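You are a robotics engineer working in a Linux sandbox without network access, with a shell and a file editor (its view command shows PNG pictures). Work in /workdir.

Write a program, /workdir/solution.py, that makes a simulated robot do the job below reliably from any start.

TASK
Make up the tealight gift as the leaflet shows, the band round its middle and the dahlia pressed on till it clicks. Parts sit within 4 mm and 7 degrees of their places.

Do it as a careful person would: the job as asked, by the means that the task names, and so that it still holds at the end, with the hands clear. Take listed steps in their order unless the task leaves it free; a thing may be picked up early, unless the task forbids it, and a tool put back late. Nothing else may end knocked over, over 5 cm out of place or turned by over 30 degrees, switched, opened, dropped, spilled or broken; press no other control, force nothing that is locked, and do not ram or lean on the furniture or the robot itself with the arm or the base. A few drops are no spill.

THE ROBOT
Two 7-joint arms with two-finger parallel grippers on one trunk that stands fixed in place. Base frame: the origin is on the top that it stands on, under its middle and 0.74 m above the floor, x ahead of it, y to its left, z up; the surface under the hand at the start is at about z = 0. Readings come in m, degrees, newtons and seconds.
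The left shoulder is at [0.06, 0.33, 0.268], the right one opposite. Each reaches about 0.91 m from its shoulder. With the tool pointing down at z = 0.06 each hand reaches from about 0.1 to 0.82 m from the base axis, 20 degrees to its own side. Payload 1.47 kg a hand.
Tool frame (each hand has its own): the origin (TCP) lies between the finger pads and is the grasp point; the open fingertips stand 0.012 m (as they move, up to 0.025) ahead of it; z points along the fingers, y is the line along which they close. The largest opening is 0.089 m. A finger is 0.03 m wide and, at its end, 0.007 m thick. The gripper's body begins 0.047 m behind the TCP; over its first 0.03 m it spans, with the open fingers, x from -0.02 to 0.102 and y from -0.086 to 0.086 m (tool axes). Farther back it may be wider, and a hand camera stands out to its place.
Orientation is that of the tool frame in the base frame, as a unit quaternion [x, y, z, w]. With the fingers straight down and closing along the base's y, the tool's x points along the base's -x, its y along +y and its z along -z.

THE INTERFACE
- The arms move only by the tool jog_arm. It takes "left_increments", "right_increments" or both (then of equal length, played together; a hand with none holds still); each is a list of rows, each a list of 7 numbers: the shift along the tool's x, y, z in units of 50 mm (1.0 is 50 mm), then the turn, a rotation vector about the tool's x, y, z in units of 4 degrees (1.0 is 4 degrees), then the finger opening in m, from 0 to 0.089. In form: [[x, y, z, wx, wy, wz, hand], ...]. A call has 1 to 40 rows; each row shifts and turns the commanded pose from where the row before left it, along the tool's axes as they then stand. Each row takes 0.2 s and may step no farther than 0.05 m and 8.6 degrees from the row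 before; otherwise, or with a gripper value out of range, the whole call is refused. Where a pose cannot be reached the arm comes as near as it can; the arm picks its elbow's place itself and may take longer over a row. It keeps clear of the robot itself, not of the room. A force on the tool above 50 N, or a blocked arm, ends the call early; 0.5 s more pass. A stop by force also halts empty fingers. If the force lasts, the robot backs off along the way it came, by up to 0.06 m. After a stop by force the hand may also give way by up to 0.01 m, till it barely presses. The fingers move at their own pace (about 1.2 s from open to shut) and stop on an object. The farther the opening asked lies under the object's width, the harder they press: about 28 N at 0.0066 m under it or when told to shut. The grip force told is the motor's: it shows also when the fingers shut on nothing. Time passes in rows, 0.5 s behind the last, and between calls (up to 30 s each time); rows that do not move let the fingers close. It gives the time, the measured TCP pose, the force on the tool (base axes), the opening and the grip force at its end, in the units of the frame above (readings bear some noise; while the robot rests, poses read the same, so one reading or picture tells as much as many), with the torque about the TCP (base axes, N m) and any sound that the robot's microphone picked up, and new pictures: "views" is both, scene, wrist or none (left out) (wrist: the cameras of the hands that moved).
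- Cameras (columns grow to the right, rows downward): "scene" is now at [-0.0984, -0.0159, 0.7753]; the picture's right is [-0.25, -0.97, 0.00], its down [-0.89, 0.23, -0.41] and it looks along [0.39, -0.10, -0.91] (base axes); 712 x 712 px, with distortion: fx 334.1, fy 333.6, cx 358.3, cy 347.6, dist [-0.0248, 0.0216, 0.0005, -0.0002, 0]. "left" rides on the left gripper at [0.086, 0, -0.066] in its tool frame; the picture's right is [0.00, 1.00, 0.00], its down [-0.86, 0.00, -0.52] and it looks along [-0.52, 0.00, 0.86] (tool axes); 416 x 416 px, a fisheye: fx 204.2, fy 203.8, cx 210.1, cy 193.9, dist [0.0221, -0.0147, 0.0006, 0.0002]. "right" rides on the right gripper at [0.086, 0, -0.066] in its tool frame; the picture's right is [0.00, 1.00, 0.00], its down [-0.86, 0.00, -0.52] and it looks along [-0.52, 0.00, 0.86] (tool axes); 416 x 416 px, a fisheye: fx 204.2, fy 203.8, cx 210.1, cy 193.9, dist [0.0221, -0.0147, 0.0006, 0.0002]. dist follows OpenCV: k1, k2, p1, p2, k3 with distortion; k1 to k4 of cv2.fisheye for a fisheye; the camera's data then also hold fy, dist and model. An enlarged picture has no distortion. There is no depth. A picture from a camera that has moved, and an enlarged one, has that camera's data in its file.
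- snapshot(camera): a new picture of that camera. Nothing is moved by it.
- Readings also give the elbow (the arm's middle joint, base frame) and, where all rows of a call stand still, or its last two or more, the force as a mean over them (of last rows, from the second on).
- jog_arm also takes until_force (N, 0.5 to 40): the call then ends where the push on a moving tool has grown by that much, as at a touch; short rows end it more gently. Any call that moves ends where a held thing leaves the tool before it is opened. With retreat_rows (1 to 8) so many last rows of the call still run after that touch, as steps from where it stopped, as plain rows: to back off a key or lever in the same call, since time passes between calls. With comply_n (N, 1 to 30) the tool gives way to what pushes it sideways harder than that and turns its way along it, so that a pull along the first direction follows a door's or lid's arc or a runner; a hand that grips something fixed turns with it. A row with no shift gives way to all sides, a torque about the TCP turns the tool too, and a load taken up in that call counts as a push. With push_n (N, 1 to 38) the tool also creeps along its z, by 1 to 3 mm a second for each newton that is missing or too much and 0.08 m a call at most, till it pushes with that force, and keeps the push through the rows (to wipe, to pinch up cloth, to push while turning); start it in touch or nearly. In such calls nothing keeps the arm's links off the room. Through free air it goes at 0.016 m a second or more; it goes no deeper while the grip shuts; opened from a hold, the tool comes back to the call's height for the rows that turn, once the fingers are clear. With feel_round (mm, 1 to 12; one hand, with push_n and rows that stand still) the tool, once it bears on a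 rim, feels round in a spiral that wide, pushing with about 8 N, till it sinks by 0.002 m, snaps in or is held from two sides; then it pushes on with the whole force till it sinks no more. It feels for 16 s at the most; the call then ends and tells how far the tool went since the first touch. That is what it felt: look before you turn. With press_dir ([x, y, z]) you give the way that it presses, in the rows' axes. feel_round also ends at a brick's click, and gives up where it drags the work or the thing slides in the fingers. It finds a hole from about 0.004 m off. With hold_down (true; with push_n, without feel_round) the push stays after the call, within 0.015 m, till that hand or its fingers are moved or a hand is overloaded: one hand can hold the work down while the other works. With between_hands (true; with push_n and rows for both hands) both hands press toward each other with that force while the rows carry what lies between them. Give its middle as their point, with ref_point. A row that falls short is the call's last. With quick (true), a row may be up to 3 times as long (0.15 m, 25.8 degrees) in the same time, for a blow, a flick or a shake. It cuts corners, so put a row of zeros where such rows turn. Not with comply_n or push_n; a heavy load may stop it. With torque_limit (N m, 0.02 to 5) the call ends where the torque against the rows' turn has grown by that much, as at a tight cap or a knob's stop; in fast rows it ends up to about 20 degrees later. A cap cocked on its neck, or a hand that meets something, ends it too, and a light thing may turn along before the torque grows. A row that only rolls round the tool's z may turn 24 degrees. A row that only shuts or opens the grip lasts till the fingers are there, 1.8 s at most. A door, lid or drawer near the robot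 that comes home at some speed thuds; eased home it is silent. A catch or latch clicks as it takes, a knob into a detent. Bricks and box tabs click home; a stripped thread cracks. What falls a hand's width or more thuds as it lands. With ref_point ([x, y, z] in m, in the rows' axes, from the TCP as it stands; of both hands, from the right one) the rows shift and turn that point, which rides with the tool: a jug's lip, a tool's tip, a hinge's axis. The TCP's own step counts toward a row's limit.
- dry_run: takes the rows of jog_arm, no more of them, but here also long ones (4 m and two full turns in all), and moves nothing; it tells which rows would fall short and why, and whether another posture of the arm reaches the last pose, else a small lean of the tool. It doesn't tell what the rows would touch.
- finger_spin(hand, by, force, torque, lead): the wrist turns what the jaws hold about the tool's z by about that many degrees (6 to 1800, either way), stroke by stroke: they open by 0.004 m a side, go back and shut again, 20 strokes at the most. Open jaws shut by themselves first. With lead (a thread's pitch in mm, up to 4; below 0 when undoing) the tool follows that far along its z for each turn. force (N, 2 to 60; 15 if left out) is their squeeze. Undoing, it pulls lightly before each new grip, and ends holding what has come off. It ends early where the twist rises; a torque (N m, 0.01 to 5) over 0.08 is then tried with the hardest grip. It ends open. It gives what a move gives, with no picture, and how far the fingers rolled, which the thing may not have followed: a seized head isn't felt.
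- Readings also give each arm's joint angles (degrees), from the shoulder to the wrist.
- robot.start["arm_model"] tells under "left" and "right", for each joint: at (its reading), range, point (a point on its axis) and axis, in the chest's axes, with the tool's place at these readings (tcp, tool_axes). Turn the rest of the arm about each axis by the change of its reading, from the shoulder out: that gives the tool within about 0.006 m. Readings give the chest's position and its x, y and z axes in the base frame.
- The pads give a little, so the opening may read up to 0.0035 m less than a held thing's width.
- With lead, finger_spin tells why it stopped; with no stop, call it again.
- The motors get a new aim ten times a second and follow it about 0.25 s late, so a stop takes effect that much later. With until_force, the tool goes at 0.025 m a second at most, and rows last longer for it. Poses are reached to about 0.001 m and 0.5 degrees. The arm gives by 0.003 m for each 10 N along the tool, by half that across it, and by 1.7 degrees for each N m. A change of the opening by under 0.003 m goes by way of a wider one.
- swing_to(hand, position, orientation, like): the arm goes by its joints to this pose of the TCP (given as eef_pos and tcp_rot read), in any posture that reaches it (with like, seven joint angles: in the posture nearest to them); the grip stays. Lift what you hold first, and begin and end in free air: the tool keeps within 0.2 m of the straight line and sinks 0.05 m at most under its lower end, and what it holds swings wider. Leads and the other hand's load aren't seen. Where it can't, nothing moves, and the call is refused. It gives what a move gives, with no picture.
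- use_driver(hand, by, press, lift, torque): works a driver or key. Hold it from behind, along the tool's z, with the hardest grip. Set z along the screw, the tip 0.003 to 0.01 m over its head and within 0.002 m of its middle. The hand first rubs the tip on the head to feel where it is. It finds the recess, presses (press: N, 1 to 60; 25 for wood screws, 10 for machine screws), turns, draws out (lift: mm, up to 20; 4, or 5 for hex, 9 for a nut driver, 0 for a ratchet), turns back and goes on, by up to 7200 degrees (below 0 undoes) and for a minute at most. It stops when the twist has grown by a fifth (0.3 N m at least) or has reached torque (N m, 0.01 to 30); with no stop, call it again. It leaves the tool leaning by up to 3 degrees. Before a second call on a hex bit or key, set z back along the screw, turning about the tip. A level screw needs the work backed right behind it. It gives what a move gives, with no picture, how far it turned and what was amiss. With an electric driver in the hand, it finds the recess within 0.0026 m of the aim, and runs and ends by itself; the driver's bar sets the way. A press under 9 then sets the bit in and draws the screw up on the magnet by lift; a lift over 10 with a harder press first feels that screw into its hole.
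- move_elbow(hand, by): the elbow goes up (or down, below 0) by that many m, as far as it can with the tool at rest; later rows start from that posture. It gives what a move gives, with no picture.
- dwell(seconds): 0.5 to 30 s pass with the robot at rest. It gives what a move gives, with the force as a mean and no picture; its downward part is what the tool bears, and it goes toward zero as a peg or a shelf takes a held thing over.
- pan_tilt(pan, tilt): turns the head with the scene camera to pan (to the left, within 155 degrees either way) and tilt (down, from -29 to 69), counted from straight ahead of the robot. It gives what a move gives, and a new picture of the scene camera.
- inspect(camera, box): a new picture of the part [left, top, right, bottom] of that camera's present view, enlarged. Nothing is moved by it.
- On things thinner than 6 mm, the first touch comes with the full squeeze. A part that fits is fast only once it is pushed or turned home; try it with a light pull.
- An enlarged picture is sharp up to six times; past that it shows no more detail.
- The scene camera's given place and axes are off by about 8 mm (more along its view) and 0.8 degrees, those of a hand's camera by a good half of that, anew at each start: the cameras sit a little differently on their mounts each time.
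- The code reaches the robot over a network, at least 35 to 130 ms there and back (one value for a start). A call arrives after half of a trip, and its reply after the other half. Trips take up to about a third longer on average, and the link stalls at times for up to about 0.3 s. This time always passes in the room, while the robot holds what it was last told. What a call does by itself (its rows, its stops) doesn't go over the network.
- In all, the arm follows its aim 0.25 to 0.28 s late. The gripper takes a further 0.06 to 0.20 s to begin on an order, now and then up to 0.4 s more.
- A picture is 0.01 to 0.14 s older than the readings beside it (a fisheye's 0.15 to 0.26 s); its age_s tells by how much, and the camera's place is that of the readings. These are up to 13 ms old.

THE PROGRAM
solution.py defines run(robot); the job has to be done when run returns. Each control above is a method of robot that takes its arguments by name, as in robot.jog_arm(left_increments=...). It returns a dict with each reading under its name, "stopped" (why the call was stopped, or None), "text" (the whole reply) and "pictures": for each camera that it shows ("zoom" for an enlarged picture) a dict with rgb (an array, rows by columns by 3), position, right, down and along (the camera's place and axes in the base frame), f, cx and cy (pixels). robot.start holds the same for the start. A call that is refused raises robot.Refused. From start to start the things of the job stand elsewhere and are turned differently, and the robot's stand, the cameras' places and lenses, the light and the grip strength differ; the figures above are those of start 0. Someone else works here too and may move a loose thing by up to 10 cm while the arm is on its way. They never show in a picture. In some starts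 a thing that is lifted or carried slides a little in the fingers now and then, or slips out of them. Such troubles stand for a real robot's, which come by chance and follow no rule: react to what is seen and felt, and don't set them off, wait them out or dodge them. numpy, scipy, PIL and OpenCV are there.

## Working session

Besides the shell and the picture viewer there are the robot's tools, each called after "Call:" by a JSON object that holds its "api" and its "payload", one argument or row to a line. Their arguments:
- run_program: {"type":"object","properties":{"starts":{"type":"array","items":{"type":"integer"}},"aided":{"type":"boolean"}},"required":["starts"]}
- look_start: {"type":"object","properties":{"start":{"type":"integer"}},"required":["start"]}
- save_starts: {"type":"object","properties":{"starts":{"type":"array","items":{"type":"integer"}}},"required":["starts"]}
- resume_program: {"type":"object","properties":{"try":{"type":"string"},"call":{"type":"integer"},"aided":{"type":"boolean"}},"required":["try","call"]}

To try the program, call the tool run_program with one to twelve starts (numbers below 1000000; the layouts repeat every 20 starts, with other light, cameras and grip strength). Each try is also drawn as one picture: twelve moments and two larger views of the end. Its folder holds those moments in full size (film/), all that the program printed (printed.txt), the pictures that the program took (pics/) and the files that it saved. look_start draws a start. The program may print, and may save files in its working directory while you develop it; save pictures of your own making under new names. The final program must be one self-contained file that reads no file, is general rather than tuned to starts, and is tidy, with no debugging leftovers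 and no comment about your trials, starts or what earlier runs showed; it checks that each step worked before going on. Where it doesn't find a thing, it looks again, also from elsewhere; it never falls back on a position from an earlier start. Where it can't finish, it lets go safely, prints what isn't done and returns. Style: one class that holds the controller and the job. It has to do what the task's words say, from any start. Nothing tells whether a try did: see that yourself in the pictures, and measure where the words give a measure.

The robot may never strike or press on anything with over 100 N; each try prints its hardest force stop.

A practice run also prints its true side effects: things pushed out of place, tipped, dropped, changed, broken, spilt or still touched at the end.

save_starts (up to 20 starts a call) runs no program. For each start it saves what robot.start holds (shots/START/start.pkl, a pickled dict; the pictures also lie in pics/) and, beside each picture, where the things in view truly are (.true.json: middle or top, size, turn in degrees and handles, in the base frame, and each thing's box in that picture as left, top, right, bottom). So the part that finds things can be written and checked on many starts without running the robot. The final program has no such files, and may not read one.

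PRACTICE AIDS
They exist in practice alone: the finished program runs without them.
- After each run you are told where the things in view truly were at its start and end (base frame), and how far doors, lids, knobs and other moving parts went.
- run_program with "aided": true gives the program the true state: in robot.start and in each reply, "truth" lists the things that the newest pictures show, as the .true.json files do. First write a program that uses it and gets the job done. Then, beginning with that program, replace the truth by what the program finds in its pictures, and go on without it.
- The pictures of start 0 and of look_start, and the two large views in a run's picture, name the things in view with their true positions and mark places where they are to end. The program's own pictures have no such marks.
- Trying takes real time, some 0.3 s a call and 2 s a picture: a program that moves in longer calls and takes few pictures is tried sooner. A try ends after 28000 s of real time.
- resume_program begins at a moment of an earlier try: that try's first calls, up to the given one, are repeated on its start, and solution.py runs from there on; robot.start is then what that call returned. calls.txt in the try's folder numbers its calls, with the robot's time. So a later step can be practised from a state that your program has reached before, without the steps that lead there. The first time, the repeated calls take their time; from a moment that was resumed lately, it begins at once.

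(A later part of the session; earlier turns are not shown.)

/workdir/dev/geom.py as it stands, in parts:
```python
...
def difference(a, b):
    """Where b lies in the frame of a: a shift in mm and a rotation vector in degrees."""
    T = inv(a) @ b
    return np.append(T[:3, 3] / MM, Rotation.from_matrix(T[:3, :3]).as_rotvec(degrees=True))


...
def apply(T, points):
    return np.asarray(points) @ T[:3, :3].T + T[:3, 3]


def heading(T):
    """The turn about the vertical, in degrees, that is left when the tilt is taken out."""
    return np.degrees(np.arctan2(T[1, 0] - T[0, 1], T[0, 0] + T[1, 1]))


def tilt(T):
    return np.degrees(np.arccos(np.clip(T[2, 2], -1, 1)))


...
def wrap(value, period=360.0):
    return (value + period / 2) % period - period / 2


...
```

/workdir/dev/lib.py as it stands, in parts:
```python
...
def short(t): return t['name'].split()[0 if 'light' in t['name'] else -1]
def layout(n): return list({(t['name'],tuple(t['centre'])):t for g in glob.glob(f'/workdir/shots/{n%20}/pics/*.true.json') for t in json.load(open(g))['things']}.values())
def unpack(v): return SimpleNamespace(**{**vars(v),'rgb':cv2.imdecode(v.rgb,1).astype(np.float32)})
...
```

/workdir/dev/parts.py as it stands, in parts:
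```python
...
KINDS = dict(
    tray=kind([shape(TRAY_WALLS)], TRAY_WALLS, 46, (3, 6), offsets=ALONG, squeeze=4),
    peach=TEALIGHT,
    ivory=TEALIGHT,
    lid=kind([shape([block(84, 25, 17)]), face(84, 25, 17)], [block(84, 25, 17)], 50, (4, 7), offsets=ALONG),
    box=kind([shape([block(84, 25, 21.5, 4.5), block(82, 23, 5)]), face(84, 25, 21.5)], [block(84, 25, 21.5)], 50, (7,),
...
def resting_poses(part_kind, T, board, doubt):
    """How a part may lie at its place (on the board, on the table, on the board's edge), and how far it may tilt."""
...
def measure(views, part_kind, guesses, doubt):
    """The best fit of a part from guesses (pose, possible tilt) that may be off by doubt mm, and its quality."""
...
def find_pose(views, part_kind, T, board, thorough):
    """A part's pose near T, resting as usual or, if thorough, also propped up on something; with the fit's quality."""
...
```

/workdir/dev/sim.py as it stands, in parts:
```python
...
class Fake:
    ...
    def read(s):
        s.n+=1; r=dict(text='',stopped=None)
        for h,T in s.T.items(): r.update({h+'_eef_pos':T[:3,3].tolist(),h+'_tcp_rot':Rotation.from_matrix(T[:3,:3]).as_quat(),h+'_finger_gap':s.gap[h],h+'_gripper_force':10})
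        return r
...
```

View /workdir/pics/m.png

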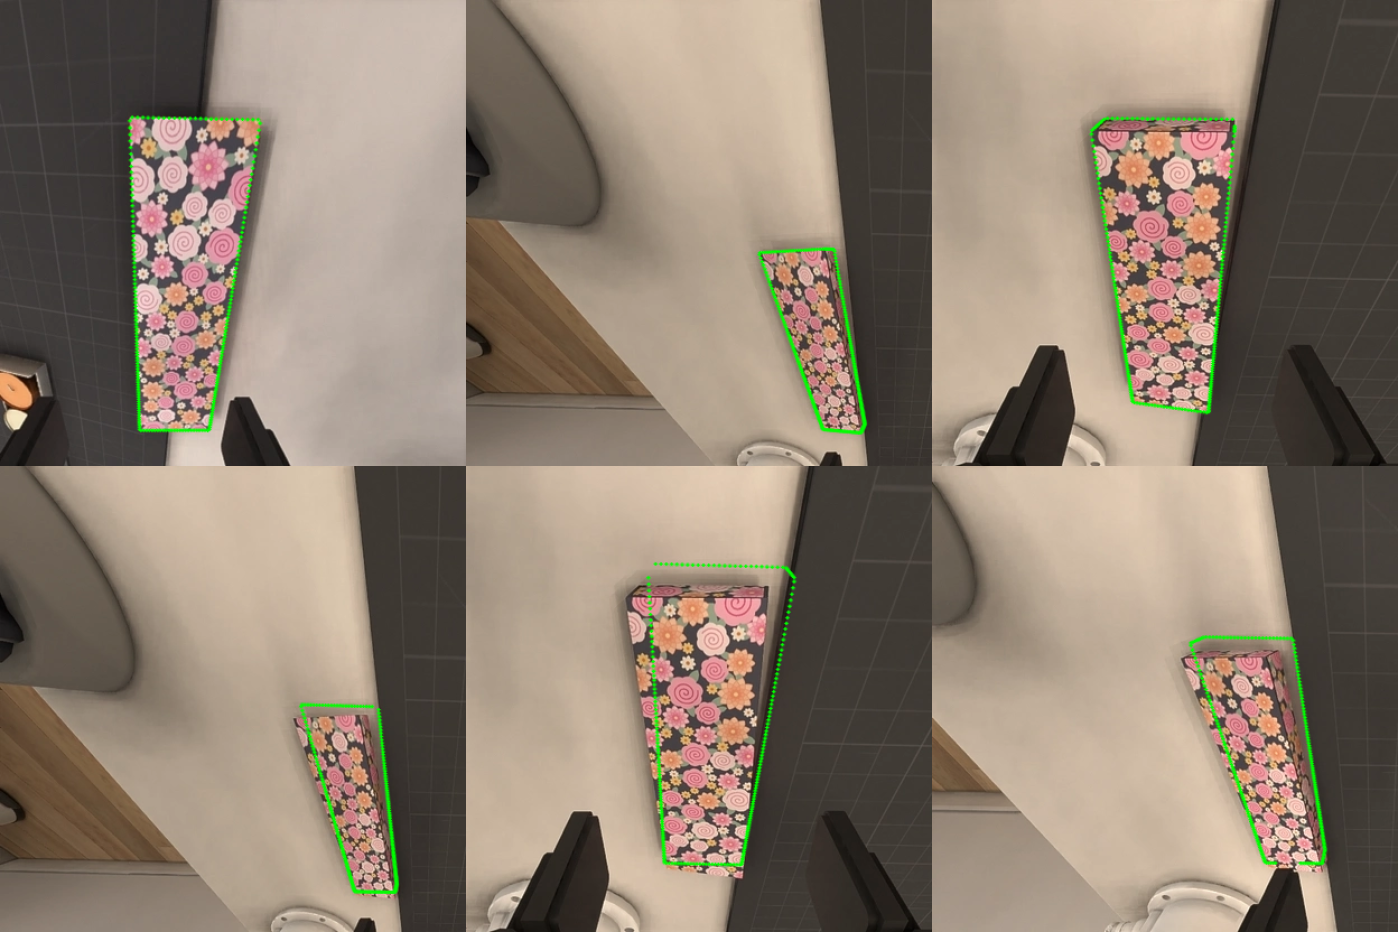

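```bash
cd /workdir; cat > dev/t_lean.py <<'EOF'
exec(open('/workdir/dev/lib.py').read())
import os
if not os.path.exists('/tmp/lean.pkl'):
    C=[]
    for f in sorted(glob.glob('/workdir/runs/03[4-9]_*/log.pkl')+glob.glob('/workdir/runs/04*/log.pkl')):
        for l in pickle.load(open(f,'rb')):
            if l['tag']=='pose' and 'B' in l and len(resting_poses(KINDS[l['model']],l['T0'],l['B'],14))>1 and abs(difference(l['B'],l['T0'])[1])<395:
                C.append(dict(l,run=f.split('/')[3]))
    pickle.dump(C,open('/tmp/lean.pkl','wb'))
C=pickle.load(open('/tmp/lean.pkl','rb'))
if __name__=='__main__':
  for l in C:
    n=int(l['run'].split('start')[1]); tr=min((t for t in layout(n) if short(t) in ((l['model'],) if l['model']!='peach' else ('peach','ivory'))),key=lambda t:np.linalg.norm(np.array(t['centre'][:2])-l['T'][:2,3]))
    c=apply(l['T'],[0,0,KINDS[l['model']].body.points[:,2].max()/2]); d=(c-tr['centre'])*1e3
    if tr['tilt']>2 or tilt(l['T'])>2 or l['q']<0.7: print(l['run'][:3],n,l['n'],l['model'],len(l['views']),'q',round(l['q'],2),'tilt',round(tilt(l['T'])),round(tr['tilt']),d.round().astype(int))
EOF
python3 dev/t_lean.py | column -c 200
```

```text
bash: column: command not found
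Exception ignored on flushing sys.stdout:
BrokenPipeError: [Errno 32] Broken pipe
```

```bash
cd /workdir; python3 dev/t_lean.py | paste - - | cut -c1-130
```

```text
036 24 168 peach 2 q 0.83 tilt 25 26 [ 1  0 -1]	036 24 329 dahlia 2 q 0.7 tilt 26 30 [-1  0  1]
036 37 257 band 2 q 0.77 tilt 0 90 [ 2 -1  2]	037 42 57 tray 2 q 0.52 tilt 0 7 [ 1 -2  0]
037 42 60 tray 3 q 0.41 tilt 0 7 [ 1 -2  0]	037 48 113 peach 2 q 0.87 tilt 23 23 [1 0 0]
037 49 223 lid 2 q 0.82 tilt 6 7 [ 0  0 -1]	037 50 184 peach 2 q 0.81 tilt 20 20 [ 1  0 -1]
037 51 215 lid 2 q 0.65 tilt 9 8 [0 0 0]	037 53 268 lid 2 q 0.67 tilt 17 17 [ 0  0 -1]
038 62 57 tray 2 q 0.6 tilt 6 7 [-1  1  3]	038 64 145 peach 2 q 0.87 tilt 28 26 [1 0 0]
038 64 388 dahlia 2 q 0.7 tilt 26 30 [-1  0  1]	038 68 119 peach 2 q 0.89 tilt 23 23 [ 0  0 -1]
038 68 173 peach 2 q 0.88 tilt 26 28 [ 0  0 -1]	038 69 213 lid 2 q 0.83 tilt 8 7 [ 0  0 -1]
038 70 179 peach 2 q 0.89 tilt 20 20 [ 1  0 -1]	039 73 356 lid 2 q 0.72 tilt 17 17 [0 0 0]
039 77 307 band 2 q 0.79 tilt 0 90 [ 2 -1  2]	039 82 57 tray 2 q 0.44 tilt 8 7 [-1  1  1]
039 82 60 tray 3 q 0.4 tilt 8 7 [0 0 1]	040 102 57 tray 2 q 0.52 tilt 8 7 [0 1 1]
040 102 60 tray 3 q 0.43 tilt 6 7 [0 1 1]	040 104 137 peach 2 q 0.89 tilt 24 26 [ 1  0 -1]
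040 104 335 dahlia 2 q 0.46 tilt 26 30 [-1  1  0]	040 104 338 dahlia 3 q 0.37 tilt 22 30 [-2  2  2]
040 104 352 dahlia 2 q 0.66 tilt 27 30 [-1  0  1]	040 108 114 peach 2 q 0.9 tilt 23 23 [ 0  0 -1]
040 108 162 peach 2 q 0.86 tilt 28 28 [ 0  0 -1]	040 109 227 lid 2 q 0.85 tilt 7 7 [ 0  0 -1]
040 110 174 peach 2 q 0.87 tilt 20 20 [ 1  0 -1]	040 111 208 lid 2 q 0.6 tilt 9 8 [0 0 0]
041 113 270 lid 2 q 0.81 tilt 17 17 [ 0  0 -1]	041 117 339 band 2 q 0.72 tilt 0 90 [ 2 -1  2]
041 124 145 peach 2 q 0.81 tilt 25 26 [1 0 0]	041 124 369 dahlia 2 q 0.8 tilt 26 30 [-1  0  1]
041 128 109 peach 2 q 0.92 tilt 23 23 [ 1  0 -1]	041 128 162 peach 2 q 0.85 tilt 29 28 [ 0  0 -1]
041 137 268 band 2 q 0.95 tilt 0 90 [ 2 -1  2]	041 142 57 tray 2 q 0.42 tilt 0 7 [ 1 -1  0]
041 142 60 tray 3 q 0.52 tilt 7 7 [-1  0  4]	042 153 270 lid 2 q 0.79 tilt 17 17 [ 0  0 -1]
042 153 291 lid 2 q 0.6 tilt 10 17 [-27  -1  -4]	042 153 294 lid 3 q 0.38 tilt 0 17 [-24   5  -8]
042 164 177 peach 2 q 0.84 tilt 24 26 [1 0 0]	042 164 365 dahlia 2 q 0.6 tilt 28 30 [-1  0  0]
042 168 110 peach 2 q 0.88 tilt 23 23 [ 1  0 -1]	042 168 167 peach 2 q 0.89 tilt 27 28 [ 0  0 -1]
042 169 240 lid 2 q 0.77 tilt 7 7 [ 0  0 -1]	042 170 209 peach 2 q 0.89 tilt 20 20 [ 1  0 -1]
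```

```bash
cd /workdir; cat > dev/t_lean2.py <<'EOF'
__name__='x'
exec(open('/workdir/dev/t_lean.py').read())
def err(l,T):
    n=int(l['run'].split('start')[1]); tr=min((t for t in layout(n) if short(t)==l['model']),key=lambda t:np.linalg.norm(np.array(t['centre'][:2])-T[:2,3]))
    c=apply(T,[0,0,KINDS[l['model']].body.points[:,2].max()/2]); return f"t{tilt(T):.0f} y{wrap(heading(T)-tr['yaw'],KINDS[l['model']].period):.0f} {((c-tr['centre'])*1e3).round().astype(int)}"
for l in C:
    if l['model'] in('tray','lid','dahlia') and l['q']<0.68:
        V=[unpack(v) for v in l['views']]; k=KINDS[l['model']]
        T,q=find_pose(V,k,l['T0'],l['B'],False); o=f"{l['run'][-3:]} {l['model']} {len(V)} {q:.2f} {err(l,T)}"
        # again from the result
        T2,q2=measure(V,k,resting_poses(k,T,l['B'],8)+[(T,6)],4); o+=f" | {q2:.2f} {err(l,T2)}"
        T3,q3=measure(V,k,resting_poses(k,l['T0'],l['B'],14),14); o+=f" | {q3:.2f} {err(l,T3)}"
        Tb=max((T,q),(T2,q2),(T3,q3),key=lambda f:f[1])[0]
        o+=' | single '+' '.join(f"{measure([v],k,[(Tb,3)],2)[1]:.2f}" for v in V)
        print(o,flush=True)
EOF
timeout 570 python3 dev/t_lean2.py
```

```text
t42 tray 2 0.50 t0 y0 [ 1 -2  0] | 0.54 t0 y0 [ 1 -2  0] | 0.54 t0 y0 [ 1 -2  0] | single 0.48 0.60
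t42 tray 3 0.41 t0 y0 [ 1 -2  0] | 0.48 t7 y0 [-1  1  1] | 0.42 t0 y0 [ 1 -2  0] | single 0.68 0.51 0.49
t51 lid 2 0.65 t9 y-0 [0 0 0] | 0.65 t9 y-0 [0 0 0] | 0.65 t9 y-0 [0 0 0] | single 0.62 0.68
t53 lid 2 0.63 t17 y0 [ 0  0 -1] | 0.64 t17 y-0 [ 0  0 -1] | 0.63 t17 y0 [ 0  0 -1] | single 0.79 0.73
t62 tray 2 0.45 t0 y1 [ 1 -2  0] | 0.46 t7 y0 [-1  0 -1] | 0.45 t7 y0 [-1  0 -1] | single 0.43 0.69
t82 tray 2 0.46 t8 y0 [-1  1  1] | 0.46 t8 y0 [-1  1  1] | 0.46 t8 y0 [-1  1  1] | single 0.45 0.74
t82 tray 3 0.40 t8 y0 [0 0 1] | 0.40 t0 y-1 [ 1 -2  0] | 0.40 t8 y0 [0 0 1] | single 0.33 0.67 0.33
102 tray 2 0.52 t8 y0 [0 1 1] | 0.52 t8 y0 [0 1 1] | 0.52 t8 y0 [0 1 1] | single 0.66 0.80
102 tray 3 0.42 t6 y0 [0 1 1] | 0.42 t6 y0 [0 1 1] | 0.42 t6 y0 [0 1 1] | single 0.64 0.46 0.43
104 dahlia 2 0.47 t26 y14 [-1  0 -1] | 0.54 t27 y-15 [-1  0  0] | 0.58 t26 y-11 [-1  0  0] | single 0.59 0.54
104 dahlia 3 0.50 t27 y14 [-1  1  0] | 0.52 t27 y-14 [-1  0  0] | 0.62 t28 y-13 [-1  0  0] | single 0.62 0.59 0.57
104 dahlia 2 0.64 t27 y-11 [-1  0  1] | 0.71 t29 y-11 [0 0 0] | 0.69 t26 y-11 [-1  0  1] | single 0.68 0.71
111 lid 2 0.60 t9 y-0 [0 0 0] | 0.60 t9 y-0 [0 0 0] | 0.60 t9 y-0 [0 0 0] | single 0.56 0.69
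142 tray 2 0.43 t0 y1 [ 1 -1  0] | 0.43 t7 y0 [0 1 1] | 0.52 t7 y0 [0 1 1] | single 0.64 0.28
142 tray 3 0.40 t0 y-0 [ 1 -1  0] | 0.40 t0 y-0 [ 1 -1  0] | 0.40 t0 y-0 [ 1 -1  0] | single 0.30 0.59 0.23
153 lid 2 0.59 t10 y2 [-27  -1  -4] | 0.59 t9 y2 [-27  -1  -4] | 0.59 t9 y2 [-27  -1  -4] | single 0.39 0.73
153 lid 3 0.36 t0 y-2 [-24   5  -8] | 0.37 t0 y-2 [-24   5  -8] | 0.47 t10 y2 [-27  -1  -4] | single 0.39 0.73 0.50
164 dahlia 2 0.58 t28 y-13 [-1  0  0] | 0.64 t28 y-13 [0 0 1] | 0.61 t28 y-12 [-1  0  1] | single 0.65 0.60
```

```bash
cd /workdir; ls; ls dev; wc -l dev/geom.py dev/parts.py dev/body.py dev/job.py dev/tail.py; cat dev/build.sh; cat dev/ed.py
```

```text
__pycache__
dev
pics
runs
shots
solution.py
start0
base.py
base2.py
body.py
build.sh
ed.py
exp.py
fx14.pkl
geom.py
job.py
lib.py
mont.py
parts.py
res.py
run1.py
run2.py
run3.py
run4.py
run5.py
run6.py
run7.py
run8.py
run9.py
sim.py
t_askew.py
t_band.py
t_band2.py
t_box.py
t_c2.py
t_cal2.py
t_cal3.py
t_cal4.py
t_centre.py
t_col.py
t_dah.py
t_dah2.py
t_dim.py
t_dry.py
t_dry2.py
t_dry3.py
t_dry4.py
t_elbow.py
t_elbow2.py
t_end.py
t_face.py
t_grid.py
t_in.py
t_lay.py
t_lays.py
t_lean.py
t_lean2.py
t_loc.py
t_log.py
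t_low.py
t_meas.py
t_rescue.py
t_show.py
t_slots.py
t_sur.py
t_tray.py
t_vis.py
tail.py
vis0.py
vis1.py
x_creep.py
x_drop.py
x_dry.py
x_grip.py
x_slide.py
  350 dev/geom.py
  225 dev/parts.py
  115 dev/body.py
  839 dev/job.py
   80 dev/tail.py
 1609 total
#!/bin/sh
cd /workdir; { cat dev/geom.py; echo; echo; cat dev/parts.py dev/body.py dev/job.py; [ "$1" = final ] || cat dev/tail.py; } > solution.py; python3 -m py_compile solution.py && wc -l solution.py; python3 -m pyflakes solution.py 2>/dev/null | head
class F:
    def __init__(s,name): s.name='/workdir/dev/'+name; s.t=open(s.name).read()
    def rep(s,a,b):
        assert s.t.count(a)==1,(s.t.count(a),a); s.t=s.t.replace(a,b); s.save()
    def between(s,a,b,new):
        i=s.t.index(a); k=s.t.index(b,i); s.t=s.t[:i]+new+s.t[k:]; s.save()
    def save(s): open(s.name,'w').write(s.t)
g,p,b,j,t=[F(n+'.py') for n in ('geom','parts','body','job','tail')]
```

```bash
cd /workdir; cat dev/parts.py
```

```text
# ---------------------------------------------------------------- the things of the job (mm, origin under the middle)

def block(x, y, top, bottom=0.0):
    return corners((-x, x), (-y, y), (bottom, top))


def drum(radius, top, bottom=0.0, n=12):
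    return np.vstack([ring(radius, bottom, n), ring(radius, top, n)])


def face(x, y, z, **how):
    """A level rectangle whose edges are sought from within."""
    return shape(loops=[corners((-x, x), (-y, y), (z,))[[0, 1, 3, 2]]], **how)


def kind(outlines, body, width, heights, period=180, offsets=(0,), squeeze=5.0, clear_fit=0.6):
    """A sort of part: what may show of it, what it fills, its symmetry, and how wide, high and where it is gripped.

    Card is crushed by the full grip, so the fingers are only asked to close to squeeze mm under the width.
    A pose that fits the pictures worse than clear_fit is in doubt.
    """
    return SimpleNamespace(outline=outlines[0], outlines=outlines, body=shape(body, spacing=4), width=width,
                           heights=heights, period=period, offsets=offsets, squeeze=squeeze, clear_fit=clear_fit)


# The dahlia's axes pass between two petals, where flat fingers hold it without turning it.
PETAL = np.array([[22.1, -1.6, 7.5], [22.1, 1.6, 7.5], [18.6, 5, 8]])
PETALS = np.vstack([apply(pose(yaw=angle), PETAL) for angle in range(15, 360, 30)])
TRAY_WALLS = [block(82, 23.1, 12)] + [corners((80.3 * s, 81.7 * s), (-22.6, 22.6), (1, 20)) for s in (1, -1)]
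WAX = ring(17.8, 16.4)[::-1]
BOARD = shape([block(160, 390, 0, -8)], spacing=6)
ALONG = (0, 25, -25, 50, -50)
TEALIGHT = kind([shape(loops=[ring(19, 17)]), shape(loops=[WAX])], [drum(19, 17)], 37.6, (4, 7, 11.5), period=15,
                clear_fit=0.75)
KINDS = dict(
    tray=kind([shape(TRAY_WALLS)], TRAY_WALLS, 46, (3, 6), offsets=ALONG, squeeze=4),
    peach=TEALIGHT,
    ivory=TEALIGHT,
    lid=kind([shape([block(84, 25, 17)]), face(84, 25, 17)], [block(84, 25, 17)], 50, (4, 7), offsets=ALONG),
    box=kind([shape([block(84, 25, 21.5, 4.5), block(82, 23, 5)]), face(84, 25, 21.5)], [block(84, 25, 21.5)], 50, (7,),
             offsets=ALONG, squeeze=6),
    band=kind([shape([block(13, 27.3, 25.8)], spacing=1.5), face(9.7, 27.3, 25.8, striped=True)],
              [block(13, 27.3, 25.8), drum(2.5, 30, 25.8)], 54.6, (6, 9)),
    dahlia=kind([shape(loops=[PETALS, ring(4.6, 13.2, 12)])], [np.vstack([drum(21, 8), ring(4.3, 16, 12)])], 39.8,
                (2.5, 5), period=30))


# ---------------------------------------------------------------- finding things on a map of the table

CELL = 2 * MM
MAP = np.stack(np.meshgrid(np.arange(0.03, 0.62, CELL), np.arange(-0.64, 0.64, CELL), [BOARD_TOP], indexing='ij'),
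               -1)[:, :, 0]


def ramp(value, low, high):
    return np.clip((value - low) / (high - low), 0, 1).astype(np.float32)


def near(T, x, y):
    """The cells of the map within x and y mm of a pose, in its own axes."""
    dx, dy = MAP[:, :1, 0] - T[0, 3], MAP[:1, :, 1] - T[1, 3]
    return (abs(dx * T[0, 0] + dy * T[1, 0]) < x * MM) & (abs(dx * T[0, 1] + dy * T[1, 1]) < y * MM)


def table_map(views, board=None):
    """The views laid on the board's plane; where the board is known, in units of its own colour."""
    colour, best = np.ones(MAP.shape, np.float32), np.ones(MAP.shape[:2])
    for view in views:
        uv = project(view, MAP)
        off_centre = abs(2 * uv / view.rgb.shape[1::-1] - 1).max(2)
        seen = sample(SimpleNamespace(rgb=cv2.GaussianBlur(view.rgb, (0, 0), 1)), uv)
        if board is not None:
            on_board = near(board, 150, 380) & (off_centre < 1)
            if not on_board.any():
                continue
            grey = seen[on_board].mean(1)
            seen /= np.median(seen[on_board][grey <= 1.3 * np.percentile(grey, 35)], axis=0) + 1e-3
        colour[off_centre < best] = seen[off_centre < best]
        best = np.minimum(best, off_centre)
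    return colour


def tints(colour):
    """Brightness, and how far each colour leans toward orange and toward pink."""
    light = colour.mean(-1) + 1e-3
    red, green, blue = np.moveaxis(colour, -1, 0)
    return light, (red - blue) / light, ((red + blue) / 2 - green) / light


def colour_evidence(colour):
    """For each cell of the map, how much it looks like each part (0 to 1)."""
    light, warm, rosy = tints(colour)
    pale = ramp(warm, 0.45, 0.35) * ramp(light, 1.3, 1.8)
    peach = ramp(warm, 0.45, 0.6) * ramp(light, 1.6, 2.2) * ramp(rosy, 0.25, 0.15)
    flowers = ramp(cv2.blur(abs(rosy - cv2.blur(rosy, (5, 5))), (3, 3)), 0.015, 0.035)
    pink = ramp(rosy, 0.12, 0.25)
    return dict(peach=peach, ivory=ramp(warm - 2 * rosy, 0.18, 0.28) * pale * ramp(light, 2.2, 2.8),
                tray=np.maximum(ramp(warm - 2 * rosy, 0.11, 0.17) * pale, peach), lid=flowers, box=flowers,
                band=pink, dahlia=pink, knob=ramp(rosy, 0.15, 0.05) * ramp(light, 1.8, 2.6))


def match_score(evidence, points, eye, place, yaw):
    """How well the silhouette of the points, as seen at the given place, stands out at each cell."""
    world = apply(pose(place, yaw), points)
    shadow = (eye + (world - eye) * (BOARD_TOP - eye[2]) / (world[:, 2:] - eye[2]) - place)[:, 1::-1] / CELL
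    half = np.ceil(abs(shadow).max(0)).astype(int) + 5
    inside = np.zeros(2 * half[::-1] + 1, np.uint8)
    cv2.fillConvexPoly(inside, cv2.convexHull(np.rint((shadow + half) * 8).astype(np.int32)), 1, shift=3)
    around = cv2.dilate(inside, cv2.getStructuringElement(cv2.MORPH_ELLIPSE, (9, 9))) - inside
    return cv2.filter2D(evidence, -1, inside / inside.sum() - around / around.sum(), borderType=cv2.BORDER_CONSTANT)


def best_match(evidence, points, eye, yaws=(0,), bonus=0.0):
    """The pose on the board's plane at which the points' silhouette fits best, and its score."""
    bonus = np.broadcast_to(bonus, evidence.shape)
    place, window = np.array([0.33, 0, BOARD_TOP]), np.s_[:, :]
    for _ in range(2):
        found = []
        for yaw in yaws:
            score = match_score(evidence[window], points, eye, place, yaw) + bonus[window]
            found.append((score.max(), yaw, np.unravel_index(score.argmax(), score.shape)))
        score, yaw, cell = max(found)
        place = MAP[window][cell]
        half = int(np.linalg.norm(points, axis=1).max() / CELL) + 25
        window = tuple(slice(max(k - half, 0), k + half) for k in cell)
        yaws = yaw + np.arange(-8, 9, 2) if len(yaws) > 1 else yaws
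    return pose(place, yaw), score


def find_part(name, evidence, eye, taken):
    """The likeliest pose of a part on the map, outside the cells taken by other things, and its score."""
    round_part = KINDS[name].period < 180
    bonus = -1.0 * taken
    if name == 'dahlia':
        knob = match_score(evidence['knob'], ring(4, 15) * MM, eye, np.array([0.33, 0, BOARD_TOP]), 0)
        bonus += 0.5 * cv2.dilate(knob, np.ones((5, 5))) - 0.2
    return best_match(evidence[name], KINDS[name].outline.points, eye, (0,) if round_part else range(0, 180, 12), bonus)


def find_board(views):
    """The board's pose as the views show it, and the share of its outline that was seen."""
    grey = table_map(views).mean(2)
    dark = ramp(grey / np.percentile(grey, 80), 0.55, 0.4) * (grey > 1)
    guess, _ = best_match(dark, BOARD.points, views[0].T[:3, 3], (-6, 0, 6))
    return fit(views, BOARD, guess, [10, 10, 40, 2, 2, 2], reach=16, tolerance=1)


# ---------------------------------------------------------------- measuring a part in close views

def resting_poses(part_kind, T, board, doubt):
    """How a part may lie at its place (on the board, on the table, on the board's edge), and how far it may tilt."""
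    flat = pose((*T[:2, 3], BOARD_TOP), heading(T))
    local = apply(inv(board), flat[:3, 3])[:2] / MM
    axis = np.argmax(abs(local) - [160, 390])
    beyond = abs(local[axis]) - [160, 390][axis]
    outward = board[:3, axis] * np.sign(local[axis])
    reach = (part_kind.body.points @ flat[:3, :3].T @ outward).max() / MM
    poses = [(flat, 0)] if beyond < doubt else []
    if beyond > reach - doubt:
        poses.append((shift(z=-8) @ flat, 0))
    if -doubt < beyond < reach + doubt:
        slope = np.arcsin(8 / (np.clip(beyond, 0, reach) + reach))
        lean = [0, 0, reach * MM * np.sin(slope) - BOARD_TOP, *slope * np.cross([0, 0, 1], outward)]
        poses += [(shifted(flat, np.eye(3), np.array(lean) * [1, 1, 1, k, k, 1]), 8) for k in (1, 1.35)]
    return poses


def propped_poses(part_kind, T):
    """How a part may lie at its place after falling on another one, and how far it may tilt from there."""
    length, width, height = np.ptp(part_kind.body.points, axis=0) / MM
    rises = (0, 12, -12, 24, -24)
    for along, across, z in itertools.product(rises, rises, (8, 18, 28)):
        if np.hypot(along, across) + z < 37:
            U = pose(yaw=heading(T), pitch=np.degrees(along / length), roll=np.degrees(across / width))
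            top = apply(U, [0, 0, height * MM])
            yield pose((*(T[:2, 3] - top[:2]), (z - bottom(part_kind.body, U)) * MM)) @ U, 10


def measure(views, part_kind, guesses, doubt):
    """The best fit of a part from guesses (pose, possible tilt) that may be off by doubt mm, and its quality."""
    found = []
    spin = 0 if part_kind is TEALIGHT else min(8, doubt)
    yaws = (0, 10, 20) if part_kind.period == 30 and doubt > 6 else (0,)
    for (T, slant), yaw, model in itertools.product(guesses, yaws, part_kind.outlines):
        T = T @ pose(yaw=yaw)
        passes = [[doubt, doubt, 0, 0, 0, spin]] + [[3, 3, 4, slant, slant, spin / 3]] * bool(slant)
        for freedom in passes + [[doubt, 1.5, 2 * bool(slant), slant / 2, slant / 2, spin / 4]]:
            T, quality = fit(views, model, T, freedom, T[:3, :3])
        found.append((T, quality - 0.08 * bool(slant)))
    return max(found, key=lambda f: f[1])


def find_pose(views, part_kind, T, board, thorough):
    """A part's pose near T, resting as usual or, if thorough, also propped up on something; with the fit's quality."""
    start, raised = T, [T[2, 3]] if T[2, 3] > BOARD_TOP + MM else []
    for these, doubt in ((views[:1], 14), (views, 4)):
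        places = [T @ shift(x) for x in ((0, 22, -22) if doubt > 4 and part_kind.offsets is ALONG else (0,))]
        guesses = [guess for U in places for guess in resting_poses(part_kind, U, board, doubt)]
        T, quality = measure(these, part_kind, guesses + [(level(T, z), 0) for z in raised], doubt)
    if thorough and quality < part_kind.clear_fit:
        U, other = measure(views, part_kind, list(propped_poses(part_kind, start)), 14)
        if other > quality + 0.1:
            flat = abs(U[2, 3] - BOARD_TOP) < 3 * MM and tilt(U) < 2.5 and not raised
            return level(U, BOARD_TOP) if flat else U, other
    return T, quality


def rolled(T, angle):
    """The band's pose turned about its width, through its middle."""
    return T @ shift(z=12.9) @ pose(pitch=angle) @ shift(z=-12.9)


def band_roll(views, T):
    """By how many degrees the band lies rolled from upright, told by where its golden stud shows or may hide."""
    stud = np.vstack([ring(1.8, z, 8) for z in (27, 28, 29)]) * MM
    scores = {}
    for roll, view in itertools.product((0, 90, -90), views):
        U = rolled(T, roll)
        shown = stud[~crosses(KINDS['band'].outline.solids, apply(inv(U), view.T[:3, 3]), stud, 1.0)]
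        if len(shown) >= 6:
            light, warm, rosy = tints(sample(view, project(view, np.array([apply(U @ shift(y=y), shown)
                                                                           for y in (0, -9, 9)]))))
            gold = np.percentile(warm - 2 * rosy, 80, axis=1)
            scores[roll] = max(scores.get(roll, 0), gold[0] - gold[1:].max())
    return max({0: 0.2, 90: 0.15, -90: 0.15, 180: 0.1, **scores}.items(), key=lambda item: item[1])[0]
```

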